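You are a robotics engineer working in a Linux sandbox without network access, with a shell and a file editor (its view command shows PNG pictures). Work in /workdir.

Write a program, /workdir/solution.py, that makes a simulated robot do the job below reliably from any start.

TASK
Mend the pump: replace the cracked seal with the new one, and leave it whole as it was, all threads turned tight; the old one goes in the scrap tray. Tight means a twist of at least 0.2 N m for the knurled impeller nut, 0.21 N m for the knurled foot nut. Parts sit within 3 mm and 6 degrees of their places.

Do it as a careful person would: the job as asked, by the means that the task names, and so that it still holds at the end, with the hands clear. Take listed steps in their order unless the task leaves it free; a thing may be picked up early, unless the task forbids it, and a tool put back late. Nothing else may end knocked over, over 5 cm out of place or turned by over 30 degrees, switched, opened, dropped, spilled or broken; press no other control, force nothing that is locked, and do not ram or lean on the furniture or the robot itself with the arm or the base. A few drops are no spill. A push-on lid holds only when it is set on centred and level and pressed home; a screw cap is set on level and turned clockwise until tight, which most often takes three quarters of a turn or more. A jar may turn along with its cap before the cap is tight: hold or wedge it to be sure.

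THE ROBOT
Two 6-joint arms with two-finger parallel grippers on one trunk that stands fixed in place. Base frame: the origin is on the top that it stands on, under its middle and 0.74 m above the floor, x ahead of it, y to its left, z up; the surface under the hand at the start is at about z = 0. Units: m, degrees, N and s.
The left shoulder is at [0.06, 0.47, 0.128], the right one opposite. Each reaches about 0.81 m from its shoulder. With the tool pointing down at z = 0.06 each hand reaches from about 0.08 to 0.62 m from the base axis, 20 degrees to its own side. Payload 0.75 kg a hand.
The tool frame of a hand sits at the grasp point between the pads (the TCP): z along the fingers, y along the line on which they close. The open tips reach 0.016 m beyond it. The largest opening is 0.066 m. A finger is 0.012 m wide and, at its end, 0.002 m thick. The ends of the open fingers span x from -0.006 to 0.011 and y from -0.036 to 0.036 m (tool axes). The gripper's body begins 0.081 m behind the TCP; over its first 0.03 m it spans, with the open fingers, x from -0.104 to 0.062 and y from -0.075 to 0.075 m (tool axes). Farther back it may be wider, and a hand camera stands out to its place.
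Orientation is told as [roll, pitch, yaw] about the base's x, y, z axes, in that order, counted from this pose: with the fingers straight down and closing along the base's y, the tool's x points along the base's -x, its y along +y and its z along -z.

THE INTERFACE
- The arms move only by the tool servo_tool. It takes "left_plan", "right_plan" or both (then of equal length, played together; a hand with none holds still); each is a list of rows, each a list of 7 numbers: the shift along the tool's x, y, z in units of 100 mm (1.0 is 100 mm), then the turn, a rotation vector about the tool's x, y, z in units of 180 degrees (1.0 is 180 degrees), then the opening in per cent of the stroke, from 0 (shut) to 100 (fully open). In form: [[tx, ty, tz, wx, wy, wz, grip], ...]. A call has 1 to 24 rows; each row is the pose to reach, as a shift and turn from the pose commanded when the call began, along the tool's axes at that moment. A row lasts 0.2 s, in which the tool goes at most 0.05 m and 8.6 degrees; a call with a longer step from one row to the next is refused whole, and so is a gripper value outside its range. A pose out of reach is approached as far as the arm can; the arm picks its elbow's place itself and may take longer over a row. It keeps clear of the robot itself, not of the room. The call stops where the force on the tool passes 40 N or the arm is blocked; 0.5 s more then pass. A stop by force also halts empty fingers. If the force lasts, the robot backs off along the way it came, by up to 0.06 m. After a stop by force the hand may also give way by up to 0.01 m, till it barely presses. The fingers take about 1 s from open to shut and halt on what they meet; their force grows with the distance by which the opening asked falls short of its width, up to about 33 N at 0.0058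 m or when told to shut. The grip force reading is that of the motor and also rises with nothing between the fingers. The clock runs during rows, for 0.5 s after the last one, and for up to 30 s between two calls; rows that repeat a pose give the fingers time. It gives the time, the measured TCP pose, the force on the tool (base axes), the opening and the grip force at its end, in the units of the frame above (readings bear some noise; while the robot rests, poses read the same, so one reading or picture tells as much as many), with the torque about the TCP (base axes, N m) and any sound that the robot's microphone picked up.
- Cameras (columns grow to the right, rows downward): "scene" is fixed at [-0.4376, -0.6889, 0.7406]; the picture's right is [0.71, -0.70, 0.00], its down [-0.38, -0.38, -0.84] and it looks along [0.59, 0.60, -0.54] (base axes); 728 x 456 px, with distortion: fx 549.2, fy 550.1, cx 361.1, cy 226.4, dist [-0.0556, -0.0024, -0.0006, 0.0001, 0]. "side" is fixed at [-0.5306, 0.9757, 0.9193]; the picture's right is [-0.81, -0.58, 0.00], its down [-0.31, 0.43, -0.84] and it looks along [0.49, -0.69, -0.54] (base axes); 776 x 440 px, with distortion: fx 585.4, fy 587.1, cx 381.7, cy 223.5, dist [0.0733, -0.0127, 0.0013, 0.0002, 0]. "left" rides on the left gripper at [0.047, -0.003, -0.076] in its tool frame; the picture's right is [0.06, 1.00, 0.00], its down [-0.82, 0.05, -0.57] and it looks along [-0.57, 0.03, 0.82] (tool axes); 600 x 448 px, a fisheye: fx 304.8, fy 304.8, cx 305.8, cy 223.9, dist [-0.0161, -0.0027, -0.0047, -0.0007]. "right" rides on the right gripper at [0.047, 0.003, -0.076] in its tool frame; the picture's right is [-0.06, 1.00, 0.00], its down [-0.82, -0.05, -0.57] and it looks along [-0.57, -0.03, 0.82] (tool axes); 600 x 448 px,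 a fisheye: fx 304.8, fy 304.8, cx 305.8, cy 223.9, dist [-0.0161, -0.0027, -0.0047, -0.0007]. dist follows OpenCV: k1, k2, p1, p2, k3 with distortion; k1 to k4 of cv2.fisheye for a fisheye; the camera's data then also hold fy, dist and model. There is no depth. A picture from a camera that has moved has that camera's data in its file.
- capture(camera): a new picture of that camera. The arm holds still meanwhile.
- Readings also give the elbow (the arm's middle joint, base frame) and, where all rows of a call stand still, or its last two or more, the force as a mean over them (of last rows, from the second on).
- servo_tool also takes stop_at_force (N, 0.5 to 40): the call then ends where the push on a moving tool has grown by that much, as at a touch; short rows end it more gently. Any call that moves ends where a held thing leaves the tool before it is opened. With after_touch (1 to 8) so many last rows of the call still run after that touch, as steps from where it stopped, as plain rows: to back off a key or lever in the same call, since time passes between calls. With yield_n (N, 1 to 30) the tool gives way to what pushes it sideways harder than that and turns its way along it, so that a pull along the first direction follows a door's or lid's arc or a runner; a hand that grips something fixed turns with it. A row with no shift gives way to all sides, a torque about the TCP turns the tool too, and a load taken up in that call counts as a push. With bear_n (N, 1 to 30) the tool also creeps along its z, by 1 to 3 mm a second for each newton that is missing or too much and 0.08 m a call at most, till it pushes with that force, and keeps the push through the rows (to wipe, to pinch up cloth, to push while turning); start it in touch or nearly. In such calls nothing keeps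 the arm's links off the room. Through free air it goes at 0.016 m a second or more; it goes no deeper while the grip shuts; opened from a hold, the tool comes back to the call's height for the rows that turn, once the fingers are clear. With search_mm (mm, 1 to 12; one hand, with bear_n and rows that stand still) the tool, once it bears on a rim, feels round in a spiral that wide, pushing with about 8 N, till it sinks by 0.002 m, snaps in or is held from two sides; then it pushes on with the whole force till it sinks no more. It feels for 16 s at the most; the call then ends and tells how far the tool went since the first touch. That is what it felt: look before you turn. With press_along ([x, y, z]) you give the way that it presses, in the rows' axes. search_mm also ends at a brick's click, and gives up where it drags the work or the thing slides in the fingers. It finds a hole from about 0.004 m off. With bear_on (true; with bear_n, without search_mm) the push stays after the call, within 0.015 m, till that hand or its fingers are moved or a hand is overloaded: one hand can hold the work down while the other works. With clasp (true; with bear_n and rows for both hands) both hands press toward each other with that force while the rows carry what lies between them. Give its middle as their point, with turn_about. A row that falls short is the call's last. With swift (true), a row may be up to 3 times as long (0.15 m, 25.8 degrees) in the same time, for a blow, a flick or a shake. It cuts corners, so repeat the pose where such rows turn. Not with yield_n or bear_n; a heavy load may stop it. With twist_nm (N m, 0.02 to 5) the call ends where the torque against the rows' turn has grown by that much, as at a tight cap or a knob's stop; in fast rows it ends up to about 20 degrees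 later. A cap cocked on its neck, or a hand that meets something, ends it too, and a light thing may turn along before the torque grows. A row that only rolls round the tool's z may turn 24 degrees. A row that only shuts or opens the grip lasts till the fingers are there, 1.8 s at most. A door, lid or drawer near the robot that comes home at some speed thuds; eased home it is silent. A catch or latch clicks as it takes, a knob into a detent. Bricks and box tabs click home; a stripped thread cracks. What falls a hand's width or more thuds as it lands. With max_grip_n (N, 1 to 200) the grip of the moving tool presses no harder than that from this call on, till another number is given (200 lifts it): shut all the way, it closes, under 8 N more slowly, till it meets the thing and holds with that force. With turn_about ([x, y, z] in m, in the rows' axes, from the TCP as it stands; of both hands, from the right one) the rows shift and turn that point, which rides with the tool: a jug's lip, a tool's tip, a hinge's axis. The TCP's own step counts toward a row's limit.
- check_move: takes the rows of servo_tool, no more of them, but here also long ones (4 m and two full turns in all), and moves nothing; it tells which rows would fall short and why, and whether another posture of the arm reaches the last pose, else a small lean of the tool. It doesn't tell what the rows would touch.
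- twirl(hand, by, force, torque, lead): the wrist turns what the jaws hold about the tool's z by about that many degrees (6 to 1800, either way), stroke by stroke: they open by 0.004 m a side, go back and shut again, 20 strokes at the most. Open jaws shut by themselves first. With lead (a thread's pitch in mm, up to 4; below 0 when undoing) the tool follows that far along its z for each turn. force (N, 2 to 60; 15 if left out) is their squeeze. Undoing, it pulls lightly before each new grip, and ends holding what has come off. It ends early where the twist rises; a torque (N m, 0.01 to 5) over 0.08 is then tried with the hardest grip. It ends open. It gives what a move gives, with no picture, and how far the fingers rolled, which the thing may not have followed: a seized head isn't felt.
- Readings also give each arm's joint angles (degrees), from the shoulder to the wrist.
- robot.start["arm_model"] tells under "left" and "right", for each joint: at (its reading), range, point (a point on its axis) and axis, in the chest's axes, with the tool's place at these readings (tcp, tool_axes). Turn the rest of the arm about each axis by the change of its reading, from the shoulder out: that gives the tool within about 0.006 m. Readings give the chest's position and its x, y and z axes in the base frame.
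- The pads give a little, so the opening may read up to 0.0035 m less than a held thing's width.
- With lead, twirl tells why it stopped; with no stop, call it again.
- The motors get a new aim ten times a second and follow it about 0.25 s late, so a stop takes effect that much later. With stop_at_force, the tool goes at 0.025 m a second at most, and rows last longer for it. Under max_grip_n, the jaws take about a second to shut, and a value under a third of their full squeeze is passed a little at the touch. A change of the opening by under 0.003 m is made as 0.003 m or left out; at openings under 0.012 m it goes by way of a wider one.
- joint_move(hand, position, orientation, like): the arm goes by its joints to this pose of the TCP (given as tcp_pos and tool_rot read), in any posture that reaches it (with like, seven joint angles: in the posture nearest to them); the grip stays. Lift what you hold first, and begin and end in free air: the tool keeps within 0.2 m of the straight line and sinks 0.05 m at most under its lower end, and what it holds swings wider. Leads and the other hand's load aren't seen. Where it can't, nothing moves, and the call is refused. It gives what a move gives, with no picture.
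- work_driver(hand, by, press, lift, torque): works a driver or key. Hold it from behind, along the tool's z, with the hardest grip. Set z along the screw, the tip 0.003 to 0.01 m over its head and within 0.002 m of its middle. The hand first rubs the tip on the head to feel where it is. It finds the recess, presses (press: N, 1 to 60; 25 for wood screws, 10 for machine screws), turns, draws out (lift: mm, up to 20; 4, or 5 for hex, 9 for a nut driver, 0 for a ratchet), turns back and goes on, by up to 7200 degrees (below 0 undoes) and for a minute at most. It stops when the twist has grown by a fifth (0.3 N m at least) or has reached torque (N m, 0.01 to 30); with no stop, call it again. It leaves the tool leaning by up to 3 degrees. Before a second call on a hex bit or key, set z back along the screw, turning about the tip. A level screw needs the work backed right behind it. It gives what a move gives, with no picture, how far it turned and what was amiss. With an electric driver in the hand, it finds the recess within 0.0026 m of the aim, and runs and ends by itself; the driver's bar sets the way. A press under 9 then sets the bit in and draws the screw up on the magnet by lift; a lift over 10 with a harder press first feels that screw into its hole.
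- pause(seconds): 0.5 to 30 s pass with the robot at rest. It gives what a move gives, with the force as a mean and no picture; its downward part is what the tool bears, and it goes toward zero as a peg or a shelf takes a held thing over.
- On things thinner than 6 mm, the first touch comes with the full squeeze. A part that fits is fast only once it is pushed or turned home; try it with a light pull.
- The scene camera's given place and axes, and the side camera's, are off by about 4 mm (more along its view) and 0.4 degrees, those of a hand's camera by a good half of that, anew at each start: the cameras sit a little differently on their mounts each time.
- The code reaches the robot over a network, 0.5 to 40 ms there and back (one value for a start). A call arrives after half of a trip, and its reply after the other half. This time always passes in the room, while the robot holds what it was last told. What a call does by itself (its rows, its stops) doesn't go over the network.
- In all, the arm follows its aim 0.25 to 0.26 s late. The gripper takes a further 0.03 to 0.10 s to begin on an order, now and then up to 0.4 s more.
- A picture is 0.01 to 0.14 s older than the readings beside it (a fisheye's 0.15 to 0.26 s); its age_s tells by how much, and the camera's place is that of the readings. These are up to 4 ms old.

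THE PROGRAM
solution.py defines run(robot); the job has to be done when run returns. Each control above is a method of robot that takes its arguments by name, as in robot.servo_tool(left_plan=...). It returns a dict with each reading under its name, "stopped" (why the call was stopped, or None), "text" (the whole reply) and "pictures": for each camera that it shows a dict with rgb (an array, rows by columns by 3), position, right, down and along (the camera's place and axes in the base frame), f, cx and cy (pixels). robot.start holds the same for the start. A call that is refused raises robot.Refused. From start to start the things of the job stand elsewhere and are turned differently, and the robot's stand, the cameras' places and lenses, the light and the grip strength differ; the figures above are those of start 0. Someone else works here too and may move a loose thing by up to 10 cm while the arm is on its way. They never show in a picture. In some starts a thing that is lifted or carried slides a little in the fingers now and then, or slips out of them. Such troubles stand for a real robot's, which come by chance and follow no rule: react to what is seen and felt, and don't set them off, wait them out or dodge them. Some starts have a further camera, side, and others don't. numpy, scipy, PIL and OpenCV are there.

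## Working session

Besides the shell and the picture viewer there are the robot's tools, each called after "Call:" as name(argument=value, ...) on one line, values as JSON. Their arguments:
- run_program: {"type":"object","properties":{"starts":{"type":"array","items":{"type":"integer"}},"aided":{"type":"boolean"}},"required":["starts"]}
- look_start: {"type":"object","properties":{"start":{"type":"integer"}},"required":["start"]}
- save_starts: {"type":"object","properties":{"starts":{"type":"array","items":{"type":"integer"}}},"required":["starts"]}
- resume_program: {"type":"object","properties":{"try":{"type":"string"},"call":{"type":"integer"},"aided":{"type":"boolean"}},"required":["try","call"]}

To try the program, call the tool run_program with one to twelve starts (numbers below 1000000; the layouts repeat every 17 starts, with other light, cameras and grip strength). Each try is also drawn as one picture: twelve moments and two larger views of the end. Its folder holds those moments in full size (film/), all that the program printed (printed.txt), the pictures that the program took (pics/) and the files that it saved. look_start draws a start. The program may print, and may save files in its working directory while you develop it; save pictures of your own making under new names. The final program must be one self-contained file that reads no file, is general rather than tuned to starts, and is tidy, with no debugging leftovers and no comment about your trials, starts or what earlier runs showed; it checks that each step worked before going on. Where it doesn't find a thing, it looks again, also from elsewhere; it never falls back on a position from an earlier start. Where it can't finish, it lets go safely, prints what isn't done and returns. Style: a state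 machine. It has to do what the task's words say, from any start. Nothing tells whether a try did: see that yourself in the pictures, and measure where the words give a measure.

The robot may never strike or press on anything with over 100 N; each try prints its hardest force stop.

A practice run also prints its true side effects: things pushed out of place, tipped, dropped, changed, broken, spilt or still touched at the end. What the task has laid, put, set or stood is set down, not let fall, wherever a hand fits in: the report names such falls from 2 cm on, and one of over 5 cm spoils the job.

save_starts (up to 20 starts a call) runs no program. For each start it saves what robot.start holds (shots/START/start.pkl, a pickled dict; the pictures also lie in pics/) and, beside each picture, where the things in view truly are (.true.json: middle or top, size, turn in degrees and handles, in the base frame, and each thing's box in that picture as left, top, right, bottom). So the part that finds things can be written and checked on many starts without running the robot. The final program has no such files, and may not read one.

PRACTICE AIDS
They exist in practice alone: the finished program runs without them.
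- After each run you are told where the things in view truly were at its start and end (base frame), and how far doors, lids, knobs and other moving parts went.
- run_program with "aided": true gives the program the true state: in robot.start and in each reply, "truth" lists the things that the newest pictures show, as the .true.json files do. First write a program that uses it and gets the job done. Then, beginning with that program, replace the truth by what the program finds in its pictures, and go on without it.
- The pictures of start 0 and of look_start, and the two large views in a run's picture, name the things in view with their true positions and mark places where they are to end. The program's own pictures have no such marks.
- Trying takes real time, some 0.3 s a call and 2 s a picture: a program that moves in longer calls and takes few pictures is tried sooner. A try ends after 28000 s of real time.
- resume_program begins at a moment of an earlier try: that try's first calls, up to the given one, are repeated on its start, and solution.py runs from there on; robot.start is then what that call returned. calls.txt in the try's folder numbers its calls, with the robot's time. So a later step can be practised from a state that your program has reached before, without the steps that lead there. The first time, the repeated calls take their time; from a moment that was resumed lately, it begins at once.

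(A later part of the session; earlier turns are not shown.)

```bash
cd /workdir && cat src/10_geometry.py src/15_parts.py src/20_vision.py
```

```text
from contextlib import suppress
from dataclasses import dataclass
from enum import Enum, auto
from functools import cached_property
from itertools import product

import cv2
import numpy as np
from scipy.spatial.transform import Rotation

MM = 0.001
DEG = np.pi / 180
DOWN = np.diag([-1.0, 1.0, -1.0])


# ---------------------------------------------------------------- poses

def rotation(vector):
    return cv2.Rodrigues(np.array(vector, float))[0]


def rotation_vector(matrix):
    return Rotation.from_matrix(matrix).as_rotvec()


def pose(turn=np.eye(3), place=(0, 0, 0)):
    result = np.eye(4)
    result[:3, :3], result[:3, 3] = turn, place
    return result


def shift(x=0.0, y=0.0, z=0.0):
    return pose(place=(x, y, z))


def upright(place, yaw=0.0):
    return pose(rotation((0, 0, yaw)), place)


def pointing_down(place, yaw, pitch=0.0):
    """Tool pose with the fingers down, leaning by pitch about the line on which they close."""
    return pose(rotation((0, 0, yaw)) @ rotation((0, pitch, 0)) @ DOWN, place)


def inverse(frame):
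    return pose(frame[:3, :3].T, -frame[:3, :3].T @ frame[:3, 3])


def carry(frame, points):
    return np.asarray(points, float) @ frame[:3, :3].T + frame[:3, 3]


def from_twist(twist):
    return pose(rotation(twist[3:]), twist[:3])


def to_twist(frame):
    return np.r_[frame[:3, 3], rotation_vector(frame[:3, :3])]


def difference(goal, now):
    """Shift and turn, in world axes, that take one pose to another."""
    return np.r_[goal[:3, 3] - now[:3, 3], rotation_vector(goal[:3, :3] @ now[:3, :3].T)]


def yaw_of(frame):
    """Heading of a frame's y axis, which is level in upright things and in a leaning tool alike."""
    return np.arctan2(-frame[0, 1], frame[1, 1])


def tilt_of(frame):
    return np.arccos(min(abs(frame[2, 2]), 1.0))


def wrap(angle, period=2 * np.pi):
    return (angle + period / 2) % period - period / 2


def spread(millimetres, degrees):
    """Covariance of a twist from its standard deviations."""
    return np.diag(np.r_[np.ones(3) * millimetres * MM, np.ones(3) * degrees * DEG] ** 2 + 1e-14)


def slope(function, size, step=1e-5):
    """Value and Jacobian of a function at zero."""
    value = function(np.zeros(size))
    return value, np.stack([(function(axis * step) - value) / step for axis in np.eye(size)], -1)


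# ---------------------------------------------------------------- models

class Shape:
    """Model of a thing in millimetres: solids that hide what is behind them, and edges that show.

    tubes: (x, y, z0, z1, radius, bore); boxes: (x0, x1, y0, y1, z0, z1); rings: (x, y, z, radius);
    lines: (from, to); flanks: (x, y, z0, z1, radius), the outline of a round side.
    """

    def __init__(self, tubes=(), boxes=(), rings=(), lines=(), flanks=(), pitch=3.0):
        self.tubes = np.reshape(tubes, (-1, 6)) * MM
        self.boxes = np.reshape(boxes, (-1, 6)) * MM
        self.flanks = np.reshape(flanks, (-1, 5)) * MM
        points, tangents = [np.zeros((0, 3))], [np.zeros((0, 3))]
        for x, y, z, radius in rings:
            count = int(round(26 * np.sqrt(radius) / pitch))
            angle = (np.arange(count) + 0.5) * 2 * np.pi / count
            points.append(np.c_[x + radius * np.cos(angle), y + radius * np.sin(angle), np.full(count, z)])
            tangents.append(np.c_[-np.sin(angle), np.cos(angle), np.zeros(count)])
        for first, last in lines:
            span = np.subtract(last, first)
            count = max(2, int(round(5 * np.sqrt(np.linalg.norm(span)) / pitch)))
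            points.append(first + np.outer((np.arange(count) + 0.5) / count, span))
            tangents.append(np.tile(span / np.linalg.norm(span), (count, 1)))
        self.points, self.tangents = np.vstack(points) * MM, np.vstack(tangents)

    def edges(self, eye):
        points, tangents = [self.points], [self.tangents]
        for x, y, z0, z1, radius in self.flanks:
            away = eye[:2] - (x, y)
            half = np.arccos(min(radius / np.linalg.norm(away), 1.0))
            for angle in np.arctan2(away[1], away[0]) + np.array([-half, half]):
                points.append([(x + radius * np.cos(angle), y + radius * np.sin(angle), z)
                               for z in np.linspace(z0, z1, 6)[1:-1]])
                tangents.append([(0, 0, 1)] * 4)
        return np.vstack(points), np.vstack(tangents)

    def hides(self, eye, points, skin=0.4 * MM):
        sight = points - eye
        sight = np.where(np.abs(sight) < 1e-9, 1e-9, sight)
        hidden = np.zeros(len(points), bool)
        for x, y, z0, z1, radius, bore in self.tubes:
            ends = (np.array([[z0 + skin], [z1 - skin]]) - eye[2]) / sight[:, 2]
            enter, leave = np.maximum(ends.min(0), 0), np.minimum(ends.max(0), 1)
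            away = eye[:2] - (x, y)
            nearest = np.clip(-(sight[:, :2] @ away) / (sight[:, :2] ** 2).sum(1), enter, leave)
            off = np.linalg.norm(away + sight[:, :2] * np.stack([nearest, enter, leave])[..., None], axis=2)
            hidden |= (leave > enter) & (off[0] < radius - skin) & (off.max(0) > (bore and bore + skin))
        for box in self.boxes:
            low, high = (box[::2] + skin - eye) / sight, (box[1::2] - skin - eye) / sight
            hidden |= np.minimum(np.maximum(low, high).min(1), 1) > np.maximum(np.minimum(low, high).max(1), 0)
        return hidden

    def distance(self, points):
        """How far each point is from the solids; below zero inside them."""
        x, y, z0, z1, radius, bore = self.tubes.T
        off, height = np.hypot(points[:, :1] - x, points[:, 1:2] - y), points[:, 2:]
        tubes = np.stack([np.maximum(off - radius, np.where(bore > 0, bore - off, -1)),
                          np.maximum(z0 - height, height - z1), np.full(off.shape, -1.0)], -1)
        boxes = np.maximum(self.boxes[:, ::2] - points[:, None], points[:, None] - self.boxes[:, 1::2])
        beyond = np.concatenate([tubes, boxes], 1)
        return (np.linalg.norm(np.maximum(beyond, 0), axis=2) + np.minimum(beyond.max(2), 0)).min(1)

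    @cached_property
    def bounds(self):
        """Lowest and highest corner of the box round the solids."""
        x, y, z0, z1, radius, _ = self.tubes.T
        corners = np.vstack([np.c_[x - radius, y - radius, z0], np.c_[x + radius, y + radius, z1],
                             self.boxes[:, ::2], self.boxes[:, 1::2]])
        return corners.min(0), corners.max(0)

    @cached_property
    def cloud(self):
        """Points on the round solids' rims and end faces, close enough that no pin passes between them."""
        points = []
        for x, y, z0, z1, radius, _ in self.tubes:
            for ring in np.arange(radius, 0, -0.014):
                angles = np.linspace(0, 2 * np.pi, int(450 * ring) + 6, endpoint=False)
                points += [(x + ring * np.cos(angle), y + ring * np.sin(angle), z)
                           for angle in angles for z in ((z0, z1) if ring == radius else (z0,))]
        return np.array(points)


def room(balls, solids, enough=0.04):
    """Free space round each (x, y, z, radius) ball among (shape, pose) solids, counted up to enough."""
    free = np.full(len(balls), enough)
    for shape, place in solids:
        local = carry(inverse(place), balls[:, :3])
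        low, high = shape.bounds
        near = np.maximum(low - local, local - high).max(1) - balls[:, 3] < enough
        if near.any():
            free[near] = np.minimum(free[near], shape.distance(local[near]) - balls[near, 3])
    return free


def as_balls(points, radius=0.0):
    return np.c_[points, np.full(len(points), radius)]


def arc(x, y, z, radius, first, last, pieces):
    angles = np.linspace(first, last, pieces + 1) * DEG
    corners = np.c_[x + radius * np.cos(angles), y + radius * np.sin(angles), np.full(pieces + 1, z)]
    return list(zip(corners, corners[1:]))


def rectangle(x, y, z):
    corners = [(x, y, z), (-x, y, z), (-x, -y, z), (x, -y, z)]
    return list(zip(corners, corners[1:] + corners[:1]))


def ears(z, half_width, root, neck, back):
    """Outline of the two ears that go round the studs."""
    sides = [((x * half_width, y * root, z), (x * half_width, y * neck, z)) for x in (1, -1) for y in (1, -1)]
    return sides + arc(0, STUD, z, 11.2, -back, 180 + back, 7) + arc(0, -STUD, z, 11.2, 180 - back, 360 + back, 7)


STUD = 66
STUDS = (STUD, -STUD)
BODY = Shape(
    boxes=[(-70.5, 70.5, -85.5, 85.5, 0, 5.5), (50, 78, -13, 13, 95, 121), (-11, 11, -64, 64, 6, 55),
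           (-11, 11, 46, 77, 112, 124), (-11, 11, -77, -46, 112, 124)],
    tubes=[(0, 0, 91.5, 124, 52, 44), (0, 0, 91, 96, 52, 0), (0, 0, 50, 91.5, 47.5, 0), (0, 0, 5, 50, 51, 0),
           (0, 0, 96, 145, 4.8, 0), *[(0, y, 124, 158, 3.6, 0) for y in STUDS]],
    lines=rectangle(70.5, 85.5, 0) + rectangle(70.5, 85.5, 5.5),
    rings=[(0, 0, 91.5, 52), *[(x, y, 7.5, 7) for x in (57.5, -57.5) for y in (72.5, -72.5)],
           *[(0, y, 158, 3.5) for y in STUDS]],
    flanks=[(0, 0, 92, 124, 52), (0, 0, 135, 145, 4), *[(0, y, 130, 158, 3.5) for y in STUDS]])
VOLUTE = Shape(rings=[(0, 0, 123.9, 52), (0, 0, 123.9, 43.9), (0, 0, 96, 43.8)], lines=ears(123.9, 11, 53, STUD, 0),
               pitch=2.5)
LEAD = Shape(boxes=[(88, 121, -101, -60, 0, 24), (99, 109, -62, -28, 0, 14), (50, 92, -16, -3, 0, 26),
                    (86, 105, -32, -6, 0, 18)])
SEAL = Shape(tubes=[(0, 0, 0, 14, 15, 5.5)], rings=[(0, 0, 13.8, 15), (0, 0, 13.8, 5.5), (0, 0, 0, 15)], pitch=2)
IMPELLER = Shape(tubes=[(0, 0, 0, 3.3, 38.2, 5.4), (0, 0, 0, 24, 11.3, 5.4)],
                 rings=[(0, 0, 3.2, 38.2), (0, 0, 24, 11.3), (0, 0, 24, 5.4)], flanks=[(0, 0, 12, 24, 11.3)], pitch=2)
IMPELLER_NUT = Shape(tubes=[(0, 0, 0, 13, 13.1, 0), (0, 0, 0, 14, 12.1, 0)],
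                     rings=[(0, 0, 14, 12.1), (0, 0, 13, 13.1), (0, 0, 0, 13.1)], pitch=2)
PLATE = Shape(
    tubes=[(0, 0, 0, 6.1, 52, 16.8), (0, 0, 0, 20.2, 22.6, 16.8), *[(0, y, 0, 6.1, 11.2, 4.5) for y in STUDS]],
    boxes=[(-10.8, 10.8, 50, 61, 0, 6.1), (-10.8, 10.8, -61, -50, 0, 6.1)],
    rings=[(0, 0, 20.2, 22.6), (0, 0, 20.2, 16.8), *[(0, y, 6.1, 4.5) for y in STUDS]],
    lines=arc(0, 0, 6.1, 52.1, -75, 75, 16) + arc(0, 0, 6.1, 52.1, 105, 255, 16) + ears(6.1, 10.8, 53, STUD, 0))
SPACER = Shape(tubes=[(0, 0, 0, 14, 9.1, 5.2)], rings=[(0, 0, 14.1, 9.1), (0, 0, 14.1, 5.2), (0, 0, 0, 9.1)],
               flanks=[(0, 0, 0, 14, 9.1)], pitch=2)
STRAINER = Shape(
    tubes=[(0, 0, 0, 24, 46, 0), (0, 0, 24, 40.6, 14.7, 0), *[(0, y, 14, 18.3, 11.2, 4.6) for y in STUDS]],
    boxes=[(-9, 9, 44, 61, 14, 18.3), (-9, 9, -61, -44, 14, 18.3)],
    rings=[(0, 0, 24, 46), (0, 0, 40.6, 14.7), (0, 0, 0, 45.9), *[(0, y, 18.3, 4.6) for y in STUDS]],
    lines=ears(18.3, 9.1, 48, 58, 30), flanks=[(0, 0, 25, 39, 14.7)])
FOOT_NUT = Shape(tubes=[(0, 0, 14, 26, 14, 0), (0, 0, 14, 27.3, 12.7, 0), (0, 0, 0, 14, 8.8, 0)],
                 rings=[(0, 0, 27.3, 12.7), (0, 0, 26, 14.05), (0, 0, 14, 14.05), (0, 0, 0, 8.8)],
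                 flanks=[(0, 0, 0, 14, 8.8)], pitch=2)
TRAY = Shape(boxes=[(-96, 96, -69, 69, 0, 8), (-96, 96, -69, -58, 0, 44), (-96, 96, 58, 69, 0, 44),
                    (-96, -85.4, -69, 69, 0, 44), (85.4, 96, -69, 69, 0, 44)],
             lines=rectangle(85.4, 58, 44) + rectangle(85.4, 58, 8) + rectangle(96, 68.8, 44), pitch=2)
LEAFLET_FOOT = Shape(boxes=[(-212, 212, -97, 97, 0, 4)])
LEAFLET_BOARD = Shape(boxes=[(-212, 212, 0, 304, -30, 0)], lines=[(np.add(a, (0, 152, 0)), np.add(b, (0, 152, 0)))
                                                                  for a, b in rectangle(211.5, 151.5, 0)], pitch=1.5)
LEAFLET_LEAN = pose(rotation((60.3 * DEG, 0, 0)), (0, -0.095, 0.002))
LEAFLET_PRINT = (".+..................",
                 "....................",
                 ".+#+....+...........",
                 ".###..++++.+#+..+++.",
                 "..++.+++++.+++.++++.",
                 "..+.................",
                 "..#+...+...+#...++..",
                 ".+#+..+++..++...++..",
                 "....+...............",
                 "....##.......++#....",
                 "...+##+......###....",
                 "....+#.......###....")
ROBOT = [(Shape(tubes=[(0, 0, 0, 55, 48, 0), (0, 0, 0, 105, 36, 0)]), np.eye(4)),
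         (Shape(tubes=[(0, 0, 0, 600, 22, 0)]), pose(rotation((0, -18 * DEG, 0)), (0.014, 0, 0.05))),
         *[(Shape(tubes=[(0, 0, 0, 25, 112, 0), (0, 0, 0, 160, 65, 0)], boxes=[(-220, 0, -55, 55, 0, 70)]),
            shift(0.06, y)) for y in (0.47, -0.47)]]

PUMP_MARKS = [*[(0, y, 170, "orange", 3) for y in STUDS], (70, 0, 110, "cyan", 1),
              *[(x, y, 110, "cyan", 0.7) for (x, y, _), _ in arc(0, 0, 0, 48, 22, 382, 8)],
              *[(x, y, 154, "dark", 0.5) for x in (24, -24) for y in (24, -24)], (104, -80, 15, "dark", 1.5)]
TRAY_MARKS = [*[(x, y, 25, "red", 1) for x in (-80, -40, 0, 40, 80) for y in (-55, 0, 55)],
              *[(x, y, 25, "red", -0.7) for x in (-70, 0, 70) for y in (-88, 88)],
              *[(x, y, 25, "red", -0.7) for x in (-113, 113) for y in (-45, 0, 45)]]
LEAFLET_MARKS = [(*carry(LEAFLET_LEAN, ((column - 9.5) * 0.021, (11.5 - row) * 0.0252, 0)) / MM, "ink",
                  {".": -0.4, "+": 0.8, "#": 1.8}[ink])
                 for row, line in enumerate(LEAFLET_PRINT) for column, ink in enumerate(line)]


class Trouble(Exception):
    """A step did not go as it should."""


class Spot(Enum):
    PUMP = auto()
    BENCH = auto()
    HAND = auto()
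    TRAY = auto()
    UNKNOWN = auto()


@dataclass(eq=False)
class Part:
    """A loose part of the pump; its pose is that of the middle of its foot."""
    name: str
    shape: Shape
    seat: np.ndarray    # its pose on the pump
    entry: float        # how far above the seat it meets its pin
    width: float        # the opening when it is held
    pinch: float        # the height at which it is held
    eared: bool = False
    tight: float = 0.0  # the twist that its thread needs
    plain: float = 0.6  # the share of its edges that shows when it is there
    spot: Spot = Spot.PUMP
    home: bool = True   # seated, and tight if it has a thread
    pose: np.ndarray = None
    hand_yaw: float = None  # the heading, on the part, of the hand that last held it

    @property
    def height(self):
        return self.shape.bounds[1][2]

    @property
    def radius(self):
        return self.shape.bounds[1][:2].max()

    @property
    def solid(self):
        return self.shape, self.pose


def stack(seal):
    """The pump's parts in the order in which they go on."""
    return [Part(seal, SEAL, shift(z=0.096), 0.050, 0.0289, 0.009),
            Part("impeller", IMPELLER, shift(z=0.110), 0.036, 0.0235, 0.021),
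            Part("impeller nut", IMPELLER_NUT, shift(z=0.134), 0.012, 0.0245, 0.008, tight=0.2, plain=0.35),
            Part("suction plate", PLATE, shift(z=0.124), 0.034, 0.0451, 0.014, eared=True),
            *[Part("spacer", SPACER, shift(0, y * MM, 0.130), 0.028, 0.0166, 0.0085) for y in STUDS],
            Part("strainer", STRAINER, shift(z=0.130), 0.014, 0.0307, 0.032, eared=True),
            *[Part("foot nut", FOOT_NUT, shift(0, y * MM, 0.148), 0.010, 0.026, 0.017, tight=0.21) for y in STUDS]]


# ---------------------------------------------------------------- seeing

@dataclass
class Fit:
    """Where a model lies in a picture: the motion that puts it there, and how well the edges bear it out."""
    motion: np.ndarray
    twist: np.ndarray
    information: np.ndarray
    count: int
    support: float


class View:
    """A picture with its lens, its camera's pose and a mask of the pixels that show the room."""

    def __init__(self, picture):
        self.rgb = picture["rgb"]
        self.focal = np.array([picture["f"], picture.get("fy", picture["f"])])
        self.centre = np.array([picture["cx"], picture["cy"]])
        self.dist = np.array(picture.get("dist", [0] * 5), float)
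        self.fisheye = picture.get("model") == "fisheye"
        left, _, right = np.linalg.svd(np.c_[picture["right"], picture["down"], picture["along"]])
        self.pose = pose(left @ right, picture["position"])
        self.smooth = cv2.GaussianBlur(self.rgb.astype(np.float32), (0, 0), 0.7)
        self.clear = np.ones(self.rgb.shape[:2], np.uint8)
        self.hand, self.opening = None, 0.0
        if self.fisheye:
            rows, columns = np.indices(self.clear.shape)
            self.clear[np.hypot(columns - self.centre[0], rows - self.centre[1]) > self.focal[0]] = 0
        wide = cv2.GaussianBlur(self.smooth, (0, 0), 1.1)
        gx, gy = cv2.Sobel(wide, cv2.CV_32F, 1, 0) / 8, cv2.Sobel(wide, cv2.CV_32F, 0, 1) / 8
        xx, xy, yy = (gx * gx).sum(2), (gx * gy).sum(2), (gy * gy).sum(2)
        self.grain = np.stack([xx - yy, 2 * xy], -1) / (xx + yy + 20)[..., None]

    def _lens(self, rays):
        k = self.dist
        if self.fisheye:
            off = np.hypot(rays[..., 0], rays[..., 1]) + 1e-12
            angle = np.arctan2(off, rays[..., 2])
            a2 = np.minimum(angle ** 2, 1.7)
            return rays[..., :2] * (angle * (1 + a2 * (k[0] + a2 * (k[1] + a2 * (k[2] + a2 * k[3])))) / off)[..., None]
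        depth = np.maximum(rays[..., 2], 1e-3)
        x, y = rays[..., 0] / depth, rays[..., 1] / depth
        r2 = np.minimum(x * x + y * y, 1.5)
        gain = 1 + r2 * (k[0] + r2 * (k[1] + r2 * k[4]))
        return np.stack([x * gain + 2 * k[2] * x * y + k[3] * (r2 + 2 * x * x),
                         y * gain + 2 * k[3] * x * y + k[2] * (r2 + 2 * y * y)], -1)

    def project(self, points):
        return self._lens(carry(inverse(self.pose), points)) * self.focal + self.centre

    def rays(self, pixels):
        wanted = (np.asarray(pixels, float) - self.centre) / self.focal
        guess = wanted
        for _ in range(8):
            angle = np.linalg.norm(guess, axis=-1, keepdims=True) + 1e-12
            rays = np.concatenate([guess * np.sin(angle) / angle, np.cos(angle)] if self.fisheye
                                  else [guess, np.ones_like(angle)], -1)
            guess = guess + wanted - self._lens(rays)
        return rays / np.linalg.norm(rays, axis=-1, keepdims=True) @ self.pose[:3, :3].T

    def on_level(self, pixels, height):
        rays, eye = self.rays(pixels), self.pose[:3, 3]
        return eye + rays * ((height - eye[2]) / np.minimum(rays[..., 2], -1e-3))[..., None]

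    def sample(self, image, pixels, border=cv2.BORDER_CONSTANT):
        grid = np.float32(pixels if pixels.ndim == 3 else pixels[None])
        values = cv2.remap(image, grid[..., 0], grid[..., 1], cv2.INTER_LINEAR, borderMode=border)
        return values if pixels.ndim == 3 else values[0]

    def shows(self, points, solids=()):
        """Which points are in the picture and not behind a finger or one of the (shape, pose) solids."""
        flat = np.reshape(points, (-1, 3))
        column, row = np.round(self.project(flat)).astype(int).T
        height, width = self.clear.shape
        shown = (column > 2) & (column < width - 3) & (row > 2) & (row < height - 3)
        between = np.zeros(len(flat), bool)
        if self.hand is not None:
            between = np.abs(carry(inverse(self.hand), flat)[:, 1]) < self.opening / 2 + 1.2 * MM
        shown[shown] = (self.clear[row[shown], column[shown]] > 0) | between[shown]
        for shape, place in solids:
            back = inverse(place)
            shown[shown] = ~shape.hides(carry(back, self.pose[:3, 3]), carry(back, flat[shown]))
        return shown.reshape(np.shape(points)[:-1])

    def colour_at(self, points):
        return np.median(self.sample(self.smooth, self.project(points), cv2.BORDER_REPLICATE), 0)

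    def likeness(self, look):
        """How much each pixel has one of the looks by which things are first found."""
        hue, saturation, value = cv2.split(cv2.cvtColor(self.smooth / 255, cv2.COLOR_RGB2HSV))
        grey = self.smooth.mean(2) / 255
        if look == "ink":
            paper = cv2.morphologyEx(grey, cv2.MORPH_CLOSE, np.ones((61 if self.fisheye else 25,) * 2))
            ink = np.clip(1 - grey / (paper + 1e-3), 0, 0.5)
            strength = 2 * (ink - 0.12) * (paper > np.median(grey[self.clear > 0]))
        elif look == "dark":
            strength = np.clip(2.5 - 3 * value / np.median(value[self.clear > 0]), 0, 1)
        else:
            middle, width = {"orange": (24, 12), "cyan": (197, 14), "red": (0, 12)}[look]
            strength = (np.abs(wrap(hue - middle, 360)) < width) * np.clip(4 * saturation - 1.4, 0, 1) * (value > 0.12)
        return cv2.GaussianBlur(np.float32(strength * self.clear), (0, 0), 2.0 if self.fisheye else 1.0)

    def outline(self, things, others=()):
        """The edge points of (shape, pose) things that show, with their pixels and normals."""
        points, ahead = [], []
        for shape, place in things:
            local, tangents = shape.edges(carry(inverse(place), self.pose[:3, 3]))
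            points.append(carry(place, local))
            ahead.append(carry(place, local + 0.1 * MM * tangents))
        points, ahead = np.vstack(points), np.vstack(ahead)
        shown = self.shows(points, [*things, *others])
        pixels = self.project(points[shown])
        along = self.project(ahead[shown]) - pixels
        along /= np.linalg.norm(along, axis=1, keepdims=True) + 1e-12
        return points[shown], pixels, np.c_[along[:, 1], -along[:, 0]]

    def edges_near(self, pixels, normals, reach):
        """Offset along each normal to the likeliest edge within reach, and its weight."""
        steps = np.arange(-reach - 1, reach + 1.01, 0.5)
        across = pixels[:, None] + normals[:, None] * steps[:, None]
        along = np.c_[-normals[:, 1], normals[:, 0]][:, None]
        colour = sum(self.sample(self.smooth, across + side * along, cv2.BORDER_REPLICATE) for side in (-1.2, 0, 1.2))
        change = np.linalg.norm(colour[:, 2:] - colour[:, :-2], axis=2) / 3
        before, here, after, steps = change[:, :-2], change[:, 1:-1], change[:, 2:], steps[2:-2]
        peak = (here >= before) & (here > after) & (here > 3)
        score = peak * np.sqrt(np.minimum(here, 40)) * np.exp(-0.7 * (steps / reach) ** 2)
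        best = np.arange(len(score)), score.argmax(1)
        fraction = (before - after)[best] / np.minimum((before - 2 * here + after)[best], -1e-6)
        return steps[best[1]] + 0.25 * fraction * peak[best], peak[best] * np.minimum(here[best] / 15, 1)

    def _slide(self, pixels, normals, reach):
        """How well an outline lines up with the picture's edges at each shift of up to reach pixels."""
        grain = np.pad(self.grain, ((reach, reach), (reach, reach), (0, 0)))
        score = np.zeros((2 * reach + 1,) * 2, np.float32)
        for (column, row), (a, b) in zip(np.round(pixels).astype(int), normals):
            window = grain[row:row + 2 * reach + 1, column:column + 2 * reach + 1]
            score += window[..., 0] * (a * a - b * b) + window[..., 1] * (2 * a * b)
        return score

    def fit(self, things, frame, doubt, others=(), guesses=(np.zeros(6),), search=0):
        """Move the things rigidly, by a twist of frame with covariance doubt, onto the picture's edges.

        It begins from the best of the guessed twists, each slid over the picture by up to search pixels.
        """
        back, prior = inverse(frame), np.linalg.inv(doubt)

        def motion(twist):
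            return frame @ from_twist(twist) @ back

        def outline(twist):
            points, pixels, normals = self.outline([(shape, motion(twist) @ at) for shape, at in things], others)
            return carry(inverse(motion(twist)), points), pixels, normals

        best, twist = -np.inf, np.zeros(6)
        for guess in guesses:
            points, pixels, normals = outline(guess)
            if len(points) < 8:
                continue
            score = self._slide(pixels, normals, search)
            if score.max() > best:
                best = score.max()
                slid = np.array(np.unravel_index(score.argmax(), score.shape))[::-1] - search
                _, rate = slope(lambda step: self.project(carry(motion(guess + step), points)).mean(0), 6)
                twist = guess + doubt @ rate.T @ np.linalg.solve(rate @ doubt @ rate.T + 0.01 * np.eye(2), slid)
        for reach in (7, 5, 3.5, 2.5, 2, 2):
            points, pixels, normals = outline(twist)
            if len(points) < 8:
                return Fit(np.eye(4), np.zeros(6), np.zeros((6, 6)), 0, 0.0)
            offsets, strength = self.edges_near(pixels, normals, reach)
            found = pixels + normals * offsets[:, None]
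            miss, rate = slope(lambda step: ((self.project(carry(motion(twist + step), points)) - found)
                                             * normals).sum(1), 6)
            step = np.zeros(6)
            for _ in range(4):
                weight = strength / (1 + ((miss + rate @ step) / (0.35 * reach)) ** 2) ** 2
                information = rate.T @ (rate * weight[:, None])
                step = -np.linalg.solve(information + prior, rate.T @ (weight * miss) + prior @ twist)
            twist = twist + step
        support = np.mean((np.abs(miss + rate @ step) < 1) & (strength > 0))
        return Fit(motion(twist), twist, information, len(points), float(support))


CELL = 0.005
PLAN = np.stack(np.meshgrid(np.arange(-0.2, 0.9, CELL), np.arange(-0.75, 0.75, CELL), indexing="ij"), -1)


def at_height(cells, height):
    return np.concatenate([cells, np.full((*cells.shape[:-1], 1), height)], -1)


def match(views, marks, allowed):
    """The upright pose, among the allowed cells of the plan, at which the views best show the marks; and its score.

    A mark is (x, y, z, look, weight). A score of 1 is all that one view can give.
    """
    looks = {look: [view.likeness(look) for view in views] for look in {mark[3] for mark in marks}}
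    margin, maps = 50, {}
    for z, look in {mark[2:4] for mark in marks}:
        seen = sum(view.sample(image, view.project(at_height(PLAN, z * MM))) for view, image in zip(views, looks[look]))
        maps[z, look] = np.pad(seen, margin)
    best, found = -np.inf, None
    for yaw in np.arange(0, 360, 4) * DEG:
        steps = np.round(carry(upright((0, 0, 0), yaw), [mark[:3] for mark in marks])[:, :2] * MM / CELL).astype(int)
        score = np.zeros(PLAN.shape[:2], np.float32)
        for (i, j), (_, _, z, look, weight) in zip(steps + margin, marks):
            score += weight * maps[z, look][i:i + score.shape[0], j:j + score.shape[1]]
        score[~allowed] = -np.inf
        if score.max() > best:
            best, found = score.max(), upright((*PLAN[np.unravel_index(score.argmax(), score.shape)], 0), yaw)
    return found, best / sum(max(mark[4], 0) for mark in marks)
```

```bash
cd /workdir && cat src/30_arm.py
```

```text
# ---------------------------------------------------------------- the arms

STROKE = 0.066
JOINTS = [0, 1, 3, 4, 5, 6]
FRICTION_BAND = np.array([0.17, 0.55, 0.48, 0.22, 0.22, 0.2]) * DEG
LINK, REACH, WRIST = 0.303, 0.594, (0, 0, -0.2)
FINGER_BALLS = np.array([(1, 2, 14.5, 3), (6, 2, 14.5, 3), (-1, 3, 7, 4), (6, 3, 7, 4), (-4, 5, -2, 6), (6, 5, -2, 6),
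                         (-6, 9, -15, 9), (6, 9, -15, 9), (-10, 14, -32, 13), (10, 14, -32, 13),
                         (-14, 18, -52, 16), (14, 18, -52, 16)]) * MM
PALM_BALLS = np.array([*[(x, y, -85, 20) for x in (-19, 15) for y in (-60, -30, 0, 30, 60)], (47, 0, -82, 19),
                       (-91, 0, -115, 29), (-55, 0, -115, 29), *[(0, 0, z, 38) for z in (-120, -160, -200)]]) * MM


def finger_edges(opening):
    """The straight edges of both fingers' outlines, in the tool frame."""
    near, far, back, inner = (8.43, 0.48, 17.49), (-1.52, 0.07, 16.51), (14.57, 15.82, -15), (-22.04, 5.76, -40)
    return Shape(pitch=1.8, lines=[[(x, side * (y + opening / MM / 2), z) for x, y, z in edge]
                                   for edge in ((near, far), (near, back), (far, inner)) for side in (1, -1)])


FINGER_BLOCKS = ([(9.5, -1, 19), (-2.5, -1, 18), (16, 17, -15), (-22, 5, -40), (-32, 7, -66), (-30, 30, -66)],
                 [(15, 10, -15), (17, 24, -22), (22, 30, -38), (20, 45, -60), (-10, 60, -76), (-30, 8, -66)])


class Arm:
    """One arm: its true pose, learnt from what its camera sees, and moves that allow for its joints' friction.

    The unknowns are six joint offsets, the camera's seat on the hand and the stand's place in the room.
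    """

    def __init__(self, robot, side):
        self.robot, self.side = robot, side
        model, chest = robot.start["arm_model"][side], np.array(robot.start["chest position"])
        self.zero = np.array(model["at"])[JOINTS] * DEG
        self.limits = np.array(model["range"])[JOINTS] * DEG
        self.pivots = np.array(model["point"])[JOINTS] + chest
        self.axes = np.array(model["axis"])[JOINTS]
        self.axes /= np.linalg.norm(self.axes, axis=1, keepdims=True)
        self.shoulder = self.pivots[1]
        self.home = pose(Rotation.from_matrix(np.transpose(model["tool_axes"])).as_matrix(), model["tcp"] + chest)
        self.errors = np.zeros(16)
        self.doubt = np.diag(np.r_[np.array([1, 1, 1, 3, 3, 3]) * DEG, [1.5 * MM] * 3, [0.25 * DEG] * 3,
                                   15 * MM, 15 * MM, 1.5 * MM, 5 * DEG] ** 2)
        self._note(robot.start)
        self.seat = inverse(self.forward(self.angles)[0]) @ View(robot.start["pictures"][side]).pose
        self.aim, self.lag, self.heading = self.angles.copy(), np.zeros(6), np.zeros(6)
        self.learnt_at = self.angles.copy()
        self.grip, self.roll_sign = 100.0, np.sign(self.axes[5] @ self.home[:3, 2])

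    def forward(self, angles):
        """Tool pose, joint axes and pivots at these joint angles."""
        frame, axes, pivots = np.eye(4), [], []
        for axis, pivot, angle in zip(self.axes, self.pivots, angles - self.zero):
            axes.append(frame[:3, :3] @ axis)
            pivots.append(carry(frame, pivot))
            turn = rotation(axis * angle)
            frame = frame @ pose(turn, pivot - turn @ pivot)
        return frame @ self.home, np.array(axes), np.array(pivots)

    def solve(self, goal, angles):
        """Joint angles that reach the goal, or None."""
        for _ in range(40):
            tool, axes, pivots = self.forward(angles)
            miss = difference(goal, tool)
            if np.abs(miss).max() < 1e-6:
                return angles
            rate = np.c_[np.cross(axes, tool[:3, 3] - pivots), axes].T
            step = np.linalg.solve(rate.T @ rate + 1e-7 * np.eye(6), rate.T @ miss)
            angles = angles + step * min(1.0, 0.4 / np.abs(step).max())
        return None

    def _note(self, reply):
        def read(name):
            return np.array(reply[f"{self.side}_{name}"], float)

        self.stopped, self.force, self.torque = reply.get("stopped"), read("contact_force"), read("torque")
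        self.opening = float(read("grip_width"))
        turn = Rotation.from_euler("xyz", read("tool_rot"), degrees=True).as_matrix() @ DOWN
        coarse = read("joint angles")[JOINTS] * DEG
        fine = self.solve(pose(turn, read("tcp_pos")), coarse)
        self.angles = coarse if fine is None else fine

    def _stand(self, errors):
        return upright(errors[12:15], errors[15])

    def _tool(self, errors):
        return self._stand(errors) @ self.forward(self.angles + errors[:6])[0]

    def _camera(self, errors):
        return self._tool(errors) @ self.seat @ from_twist(errors[6:12])

    @property
    def tool(self):
        return self._tool(self.errors)

    def angles_for(self, goal):
        """Joint readings at which the tool is truly at the goal, or None if it is out of reach."""
        goal = inverse(self._stand(self.errors)) @ goal
        away = goal[:2, 3] - self.pivots[0, :2]
        waist = np.arctan2(away[1], away[0]) * self.axes[0, 2]
        seed = np.array([waist, 0, 90 * DEG, 0, 90 * DEG, 0])
        seed[5] = wrap(yaw_of(self.forward(seed)[0]) - yaw_of(goal)) * -np.sign(self.axes[5, 2])
        angles = self.solve(goal, seed)
        if angles is None:
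            return None
        angles = wrap(angles) - self.errors[:6]
        inside = (angles > self.limits[:, 0] + 3 * DEG) & (angles < self.limits[:, 1] - 3 * DEG)
        return angles if inside.all() else None

    @property
    def rolled(self):
        """The wrist's roll, counted the way that tightens a nut."""
        return self.angles[5] * self.roll_sign

    def bearing(self, place):
        return np.arctan2(*(place[:2] - self.shoulder[:2])[::-1])

    def span(self, place):
        return np.linalg.norm(place[..., :2] - self.shoulder[:2], axis=-1)

    def reaches(self, tools):
        """Whether the arm is long enough for these tool poses, and they are not too near its own foot."""
        wrist = tools[..., :3, 3] + tools[..., :3, :3] @ WRIST
        return (np.linalg.norm(wrist - self.shoulder, axis=-1) < REACH) & (self.span(wrist) > 0.15)

    def pulled_in(self, tool):
        """The tool pose, drawn toward the shoulder if the arm is too short for it."""
        wrist = carry(tool, WRIST) - self.shoulder
        limit = np.sqrt((REACH - MM) ** 2 - wrist[2] ** 2)
        return shift(*wrist[:2] * min(limit / np.linalg.norm(wrist[:2]) - 1, 0)) @ tool

    def balls(self, tools, opening):
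        """Balls that fill the fingers, the palm and the links at each of these tool poses."""
        finger = FINGER_BALLS + (0, opening / 2, 0, 0)
        hand = np.vstack([finger, finger * (1, -1, 1, 1), PALM_BALLS])
        centres = hand[:, :3] @ tools[:, :3, :3].transpose(0, 2, 1) + tools[:, None, :3, 3]
        wrist = centres[:, -1]
        length = np.linalg.norm(wrist - self.shoulder, axis=1, keepdims=True)
        along = (wrist - self.shoulder) / length
        upward = (0, 0, 1) - along * along[:, 2:]
        upward *= np.sqrt(np.maximum(LINK ** 2 - length ** 2 / 4, 0)) / np.linalg.norm(upward, axis=1, keepdims=True)
        elbow = (wrist + self.shoulder) / 2 + upward
        links = [elbow + part * (end - elbow) for end, parts in ((wrist, (0, 0.2, 0.4, 0.6, 0.8)),
                                                                 (self.shoulder, (0.2, 0.4))) for part in parts]
        radii = np.r_[hand[:, 3], np.full(len(links), 0.042)]
        return np.dstack([np.hstack([centres, np.stack(links, 1)]), np.tile(radii, (len(tools), 1))])

    def turns(self, first, last, count):
        """The tool's orientations on the way between two sets of joint angles."""
        return np.array([self.forward(first + part * (last - first))[0][:3, :3] for part in np.linspace(0, 1, count)])

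    # -- moving

    def _send(self, rows, aim, **options):
        self._note(self.robot.servo_tool(**{f"{self.side}_plan": [[*map(float, row)] for row in rows]}, **options))
        self.aim = aim
        if self.stopped:
            self.aim, self.heading = self.angles.copy(), np.zeros(6)
            if "twist_nm" not in options or "torque" not in self.stopped:
                raise Trouble(self.stopped)

    def _play(self, angles, rest=0, then=()):
        """Take the aim to these joint angles along a straight line; then pass through some grips there."""
        first, last = self.forward(self.aim)[0], self.forward(angles)[0]
        turns = self.turns(self.aim, angles, 9)
        turn = sum(np.linalg.norm(rotation_vector(a.T @ b)) for a, b in zip(turns, turns[1:]))
        count = int(max(np.linalg.norm(last[:3, 3] - first[:3, 3]) / 0.04, turn / (7.5 * DEG))) + 1
        path = [*map(pose, self.turns(self.aim, angles, count + 1), np.linspace(first[:3, 3], last[:3, 3], count + 1))]
        steps = [(step, self.grip) for step in path[1:] + [last] * rest] + [(last, grip) for grip in then]
        self.grip = steps[-1][1]
        for begin in range(0, len(steps), 24):
            chunk = steps[begin:begin + 24]
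            self._send([[*to_twist(inverse(first) @ step) / np.repeat([0.1, np.pi], 3), grip] for step, grip in chunk],
                       angles)
            first = chunk[-1][0]

    def _drive(self, target, free=True, rest=0):
        """Move to these joint angles, each joint aimed past its own by its friction band."""
        before, need = self.angles, target - self.angles
        way = np.sign(need) * (np.abs(need) > 0.04 * DEG)
        slack = FRICTION_BAND * np.where((way == self.heading) | (np.abs(need) > DEG), 1, 0.6)
        self._play(np.where(way == 0, self.aim, target + self.lag + way * slack), rest)
        if free:
            slid = way * (self.angles - before) > 0.12 * DEG
            self.heading = np.where(slid, way, self.heading)
            self.lag = np.where(slid, self.aim - self.angles - way * FRICTION_BAND,
                                self.lag + 0.7 * way * np.clip(way * (target - self.angles), 0, FRICTION_BAND))

    def move(self, goal, **options):
        target = self.angles_for(goal)
        if target is None:
            raise Trouble(f"the {self.side} arm does not reach {np.round(goal[:3, 3], 3)}")
        self._drive(target, **options)

    def settle(self, goal, across=0.6 * MM, along=1.5 * MM, turn=0.8 * DEG, tries=4):
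        """Move until the tool is within these bounds of the goal; the light wrist joints do the last bit."""
        for attempt in range(tries):
            miss = difference(goal, self.tool)
            near = abs(miss[2]) < along and np.linalg.norm(miss[3:]) < turn
            if near and np.hypot(*miss[:2]) < across:
                return
            if (near or attempt >= max(tries - 2, 2)) and np.hypot(*miss[:2]) < 3 * MM:
                tool, axes, pivots = self.forward(self.angles)
                rate = np.c_[np.cross(axes, tool[:3, 3] - pivots), axes].T
                self._drive(self.angles + np.r_[0, 0, 0, np.linalg.solve(rate[[0, 1, 5], 3:], miss[[0, 1, 5]])], rest=1)
            else:
                self.move(goal, rest=1)

    def push(self, goal):
        """Move toward a goal that something may keep the tool from; how far above it the tool stays."""
        self.move(goal, free=False, rest=1)
        return self.tool[2, 3] - goal[2, 3]

    def lower(self, goal, step=2.5 * MM):
        """Sink in small steps to the goal, or till the tool bears on something; whether it does."""
        drop = self.tool[2, 3] - goal[2, 3]
        for height in np.linspace(drop, 0, int(abs(drop) / step) + 2)[1:]:
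            before = self.tool[2, 3]
            if self.push(shift(z=height) @ goal) > 3 * MM and before - self.tool[2, 3] < step / 3:
                return True
        return False

    def roll(self, angle, lead=0.0, **options):
        """Roll about the fingers' axis, following a thread of this lead."""
        sink = lead * angle / (2 * np.pi)
        count = int(abs(angle) / (23 * DEG)) + 1
        rows = [[0, 0, 10 * sink * part, 0, 0, angle * part / np.pi, self.grip]
                for part in np.arange(1, count + 1) / count]
        rolled = self.aim + np.r_[np.zeros(5), angle * self.roll_sign]
        aim = self.solve(self.forward(rolled)[0] @ shift(z=sink), rolled)
        self._send(rows, rolled if aim is None else aim, **options)

    def set_opening(self, opening):
        """Stop pushing on anything, then open or shut the fingers."""
        self.heading = np.zeros(6)
        self._play(self.angles + self.lag, then=[np.clip(100 * opening / STROKE, 0, 100)] * 2)

    def wait(self, seconds=0.5):
        self._note(self.robot.pause(seconds=seconds))

    # -- seeing

    def look(self):
        """A picture from the hand at rest, with the camera's true pose and the fingers masked."""
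        self.wait()
        view = View(self.robot.capture(camera=self.side)["pictures"][self.side])
        fine = self.solve(view.pose @ inverse(self.seat), self.angles)
        self.angles = self.angles if fine is None else fine
        view.pose, view.hand, view.opening = self._camera(self.errors), self.tool, self.opening
        for block in FINGER_BLOCKS:
            corners = np.array(block) * MM + (0, self.opening / 2, 0)
            points = np.vstack([corners + part * (np.roll(corners, skip, 0) - corners)
                                for part in (0, 0.25, 0.5, 0.75) for skip in (1, 2, 3)])
            for side in (1, -1):
                hull = cv2.convexHull(np.int32(view.project(carry(self.tool, points * (1, side, 1)))))
                cv2.fillPoly(view.clear, [hull], 0)
        view.clear = cv2.erode(view.clear, np.ones((5, 5), np.uint8))
        return view

    def _learn(self, view, relative, noise, things, least, **options):
        """Kalman update from things whose pose in the camera is the function relative of the unknowns."""
        now = relative(self.errors)
        _, rate = slope(lambda step: to_twist(inverse(now) @ relative(self.errors + step)), len(self.errors))
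        expected = rate @ self.doubt @ rate.T + noise
        fit = view.fit(things, view.pose @ now, expected, **options)
        if fit.support < least or fit.count < 25:
            return False
        gain = self.doubt @ rate.T @ np.linalg.inv(expected)
        self.errors = self.errors + gain @ fit.twist
        self.doubt = self.doubt - gain @ (expected - np.linalg.inv(np.linalg.inv(expected) + fit.information)) @ gain.T
        view.pose, view.hand = self._camera(self.errors), self.tool
        return True

    def learn_seat(self):
        """Find how the camera sits on the hand from the outline of the fingers."""
        view = self.look()
        view.clear[:] = 1
        guesses = [np.array([0, 0, depth * MM, 0, 0, 0]) for depth in (-3, 0, 3)]
        return self._learn(view, lambda errors: inverse(self.seat @ from_twist(errors[6:12])), spread(0.1, 0.05),
                           [(finger_edges(self.opening), self.tool)], 0.7, guesses=guesses, search=16)

    def learn_place(self, view, things, others=(), search=8):
        """Correct the arm's pose from things that stand fixed."""
        travel = min(np.linalg.norm((self.angles - self.learnt_at)[:5]) / (30 * DEG), 1.0)
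        self.doubt[:6, :6] += np.eye(6) * travel * (0.12 * DEG) ** 2
        self.learnt_at = self.angles.copy()
        frame = things[0][1] @ shift(z=0.12)
        guesses = [np.array([0, 0, 0, 0, 0, turn * DEG]) for turn in ((-6, -3, 0, 3, 6) if search > 20 else (0,))]
        return self._learn(view, lambda errors: inverse(self._camera(errors)) @ frame, spread(0.15, 0.08),
                           things, 0.55, others=others, guesses=guesses, search=search)

    def shed_stand(self):
        """Take the stand's place out of this arm's errors; the motion that the room has to make instead."""
        motion = inverse(self._stand(self.errors))
        self.errors[12:16] = 0
        return motion
```

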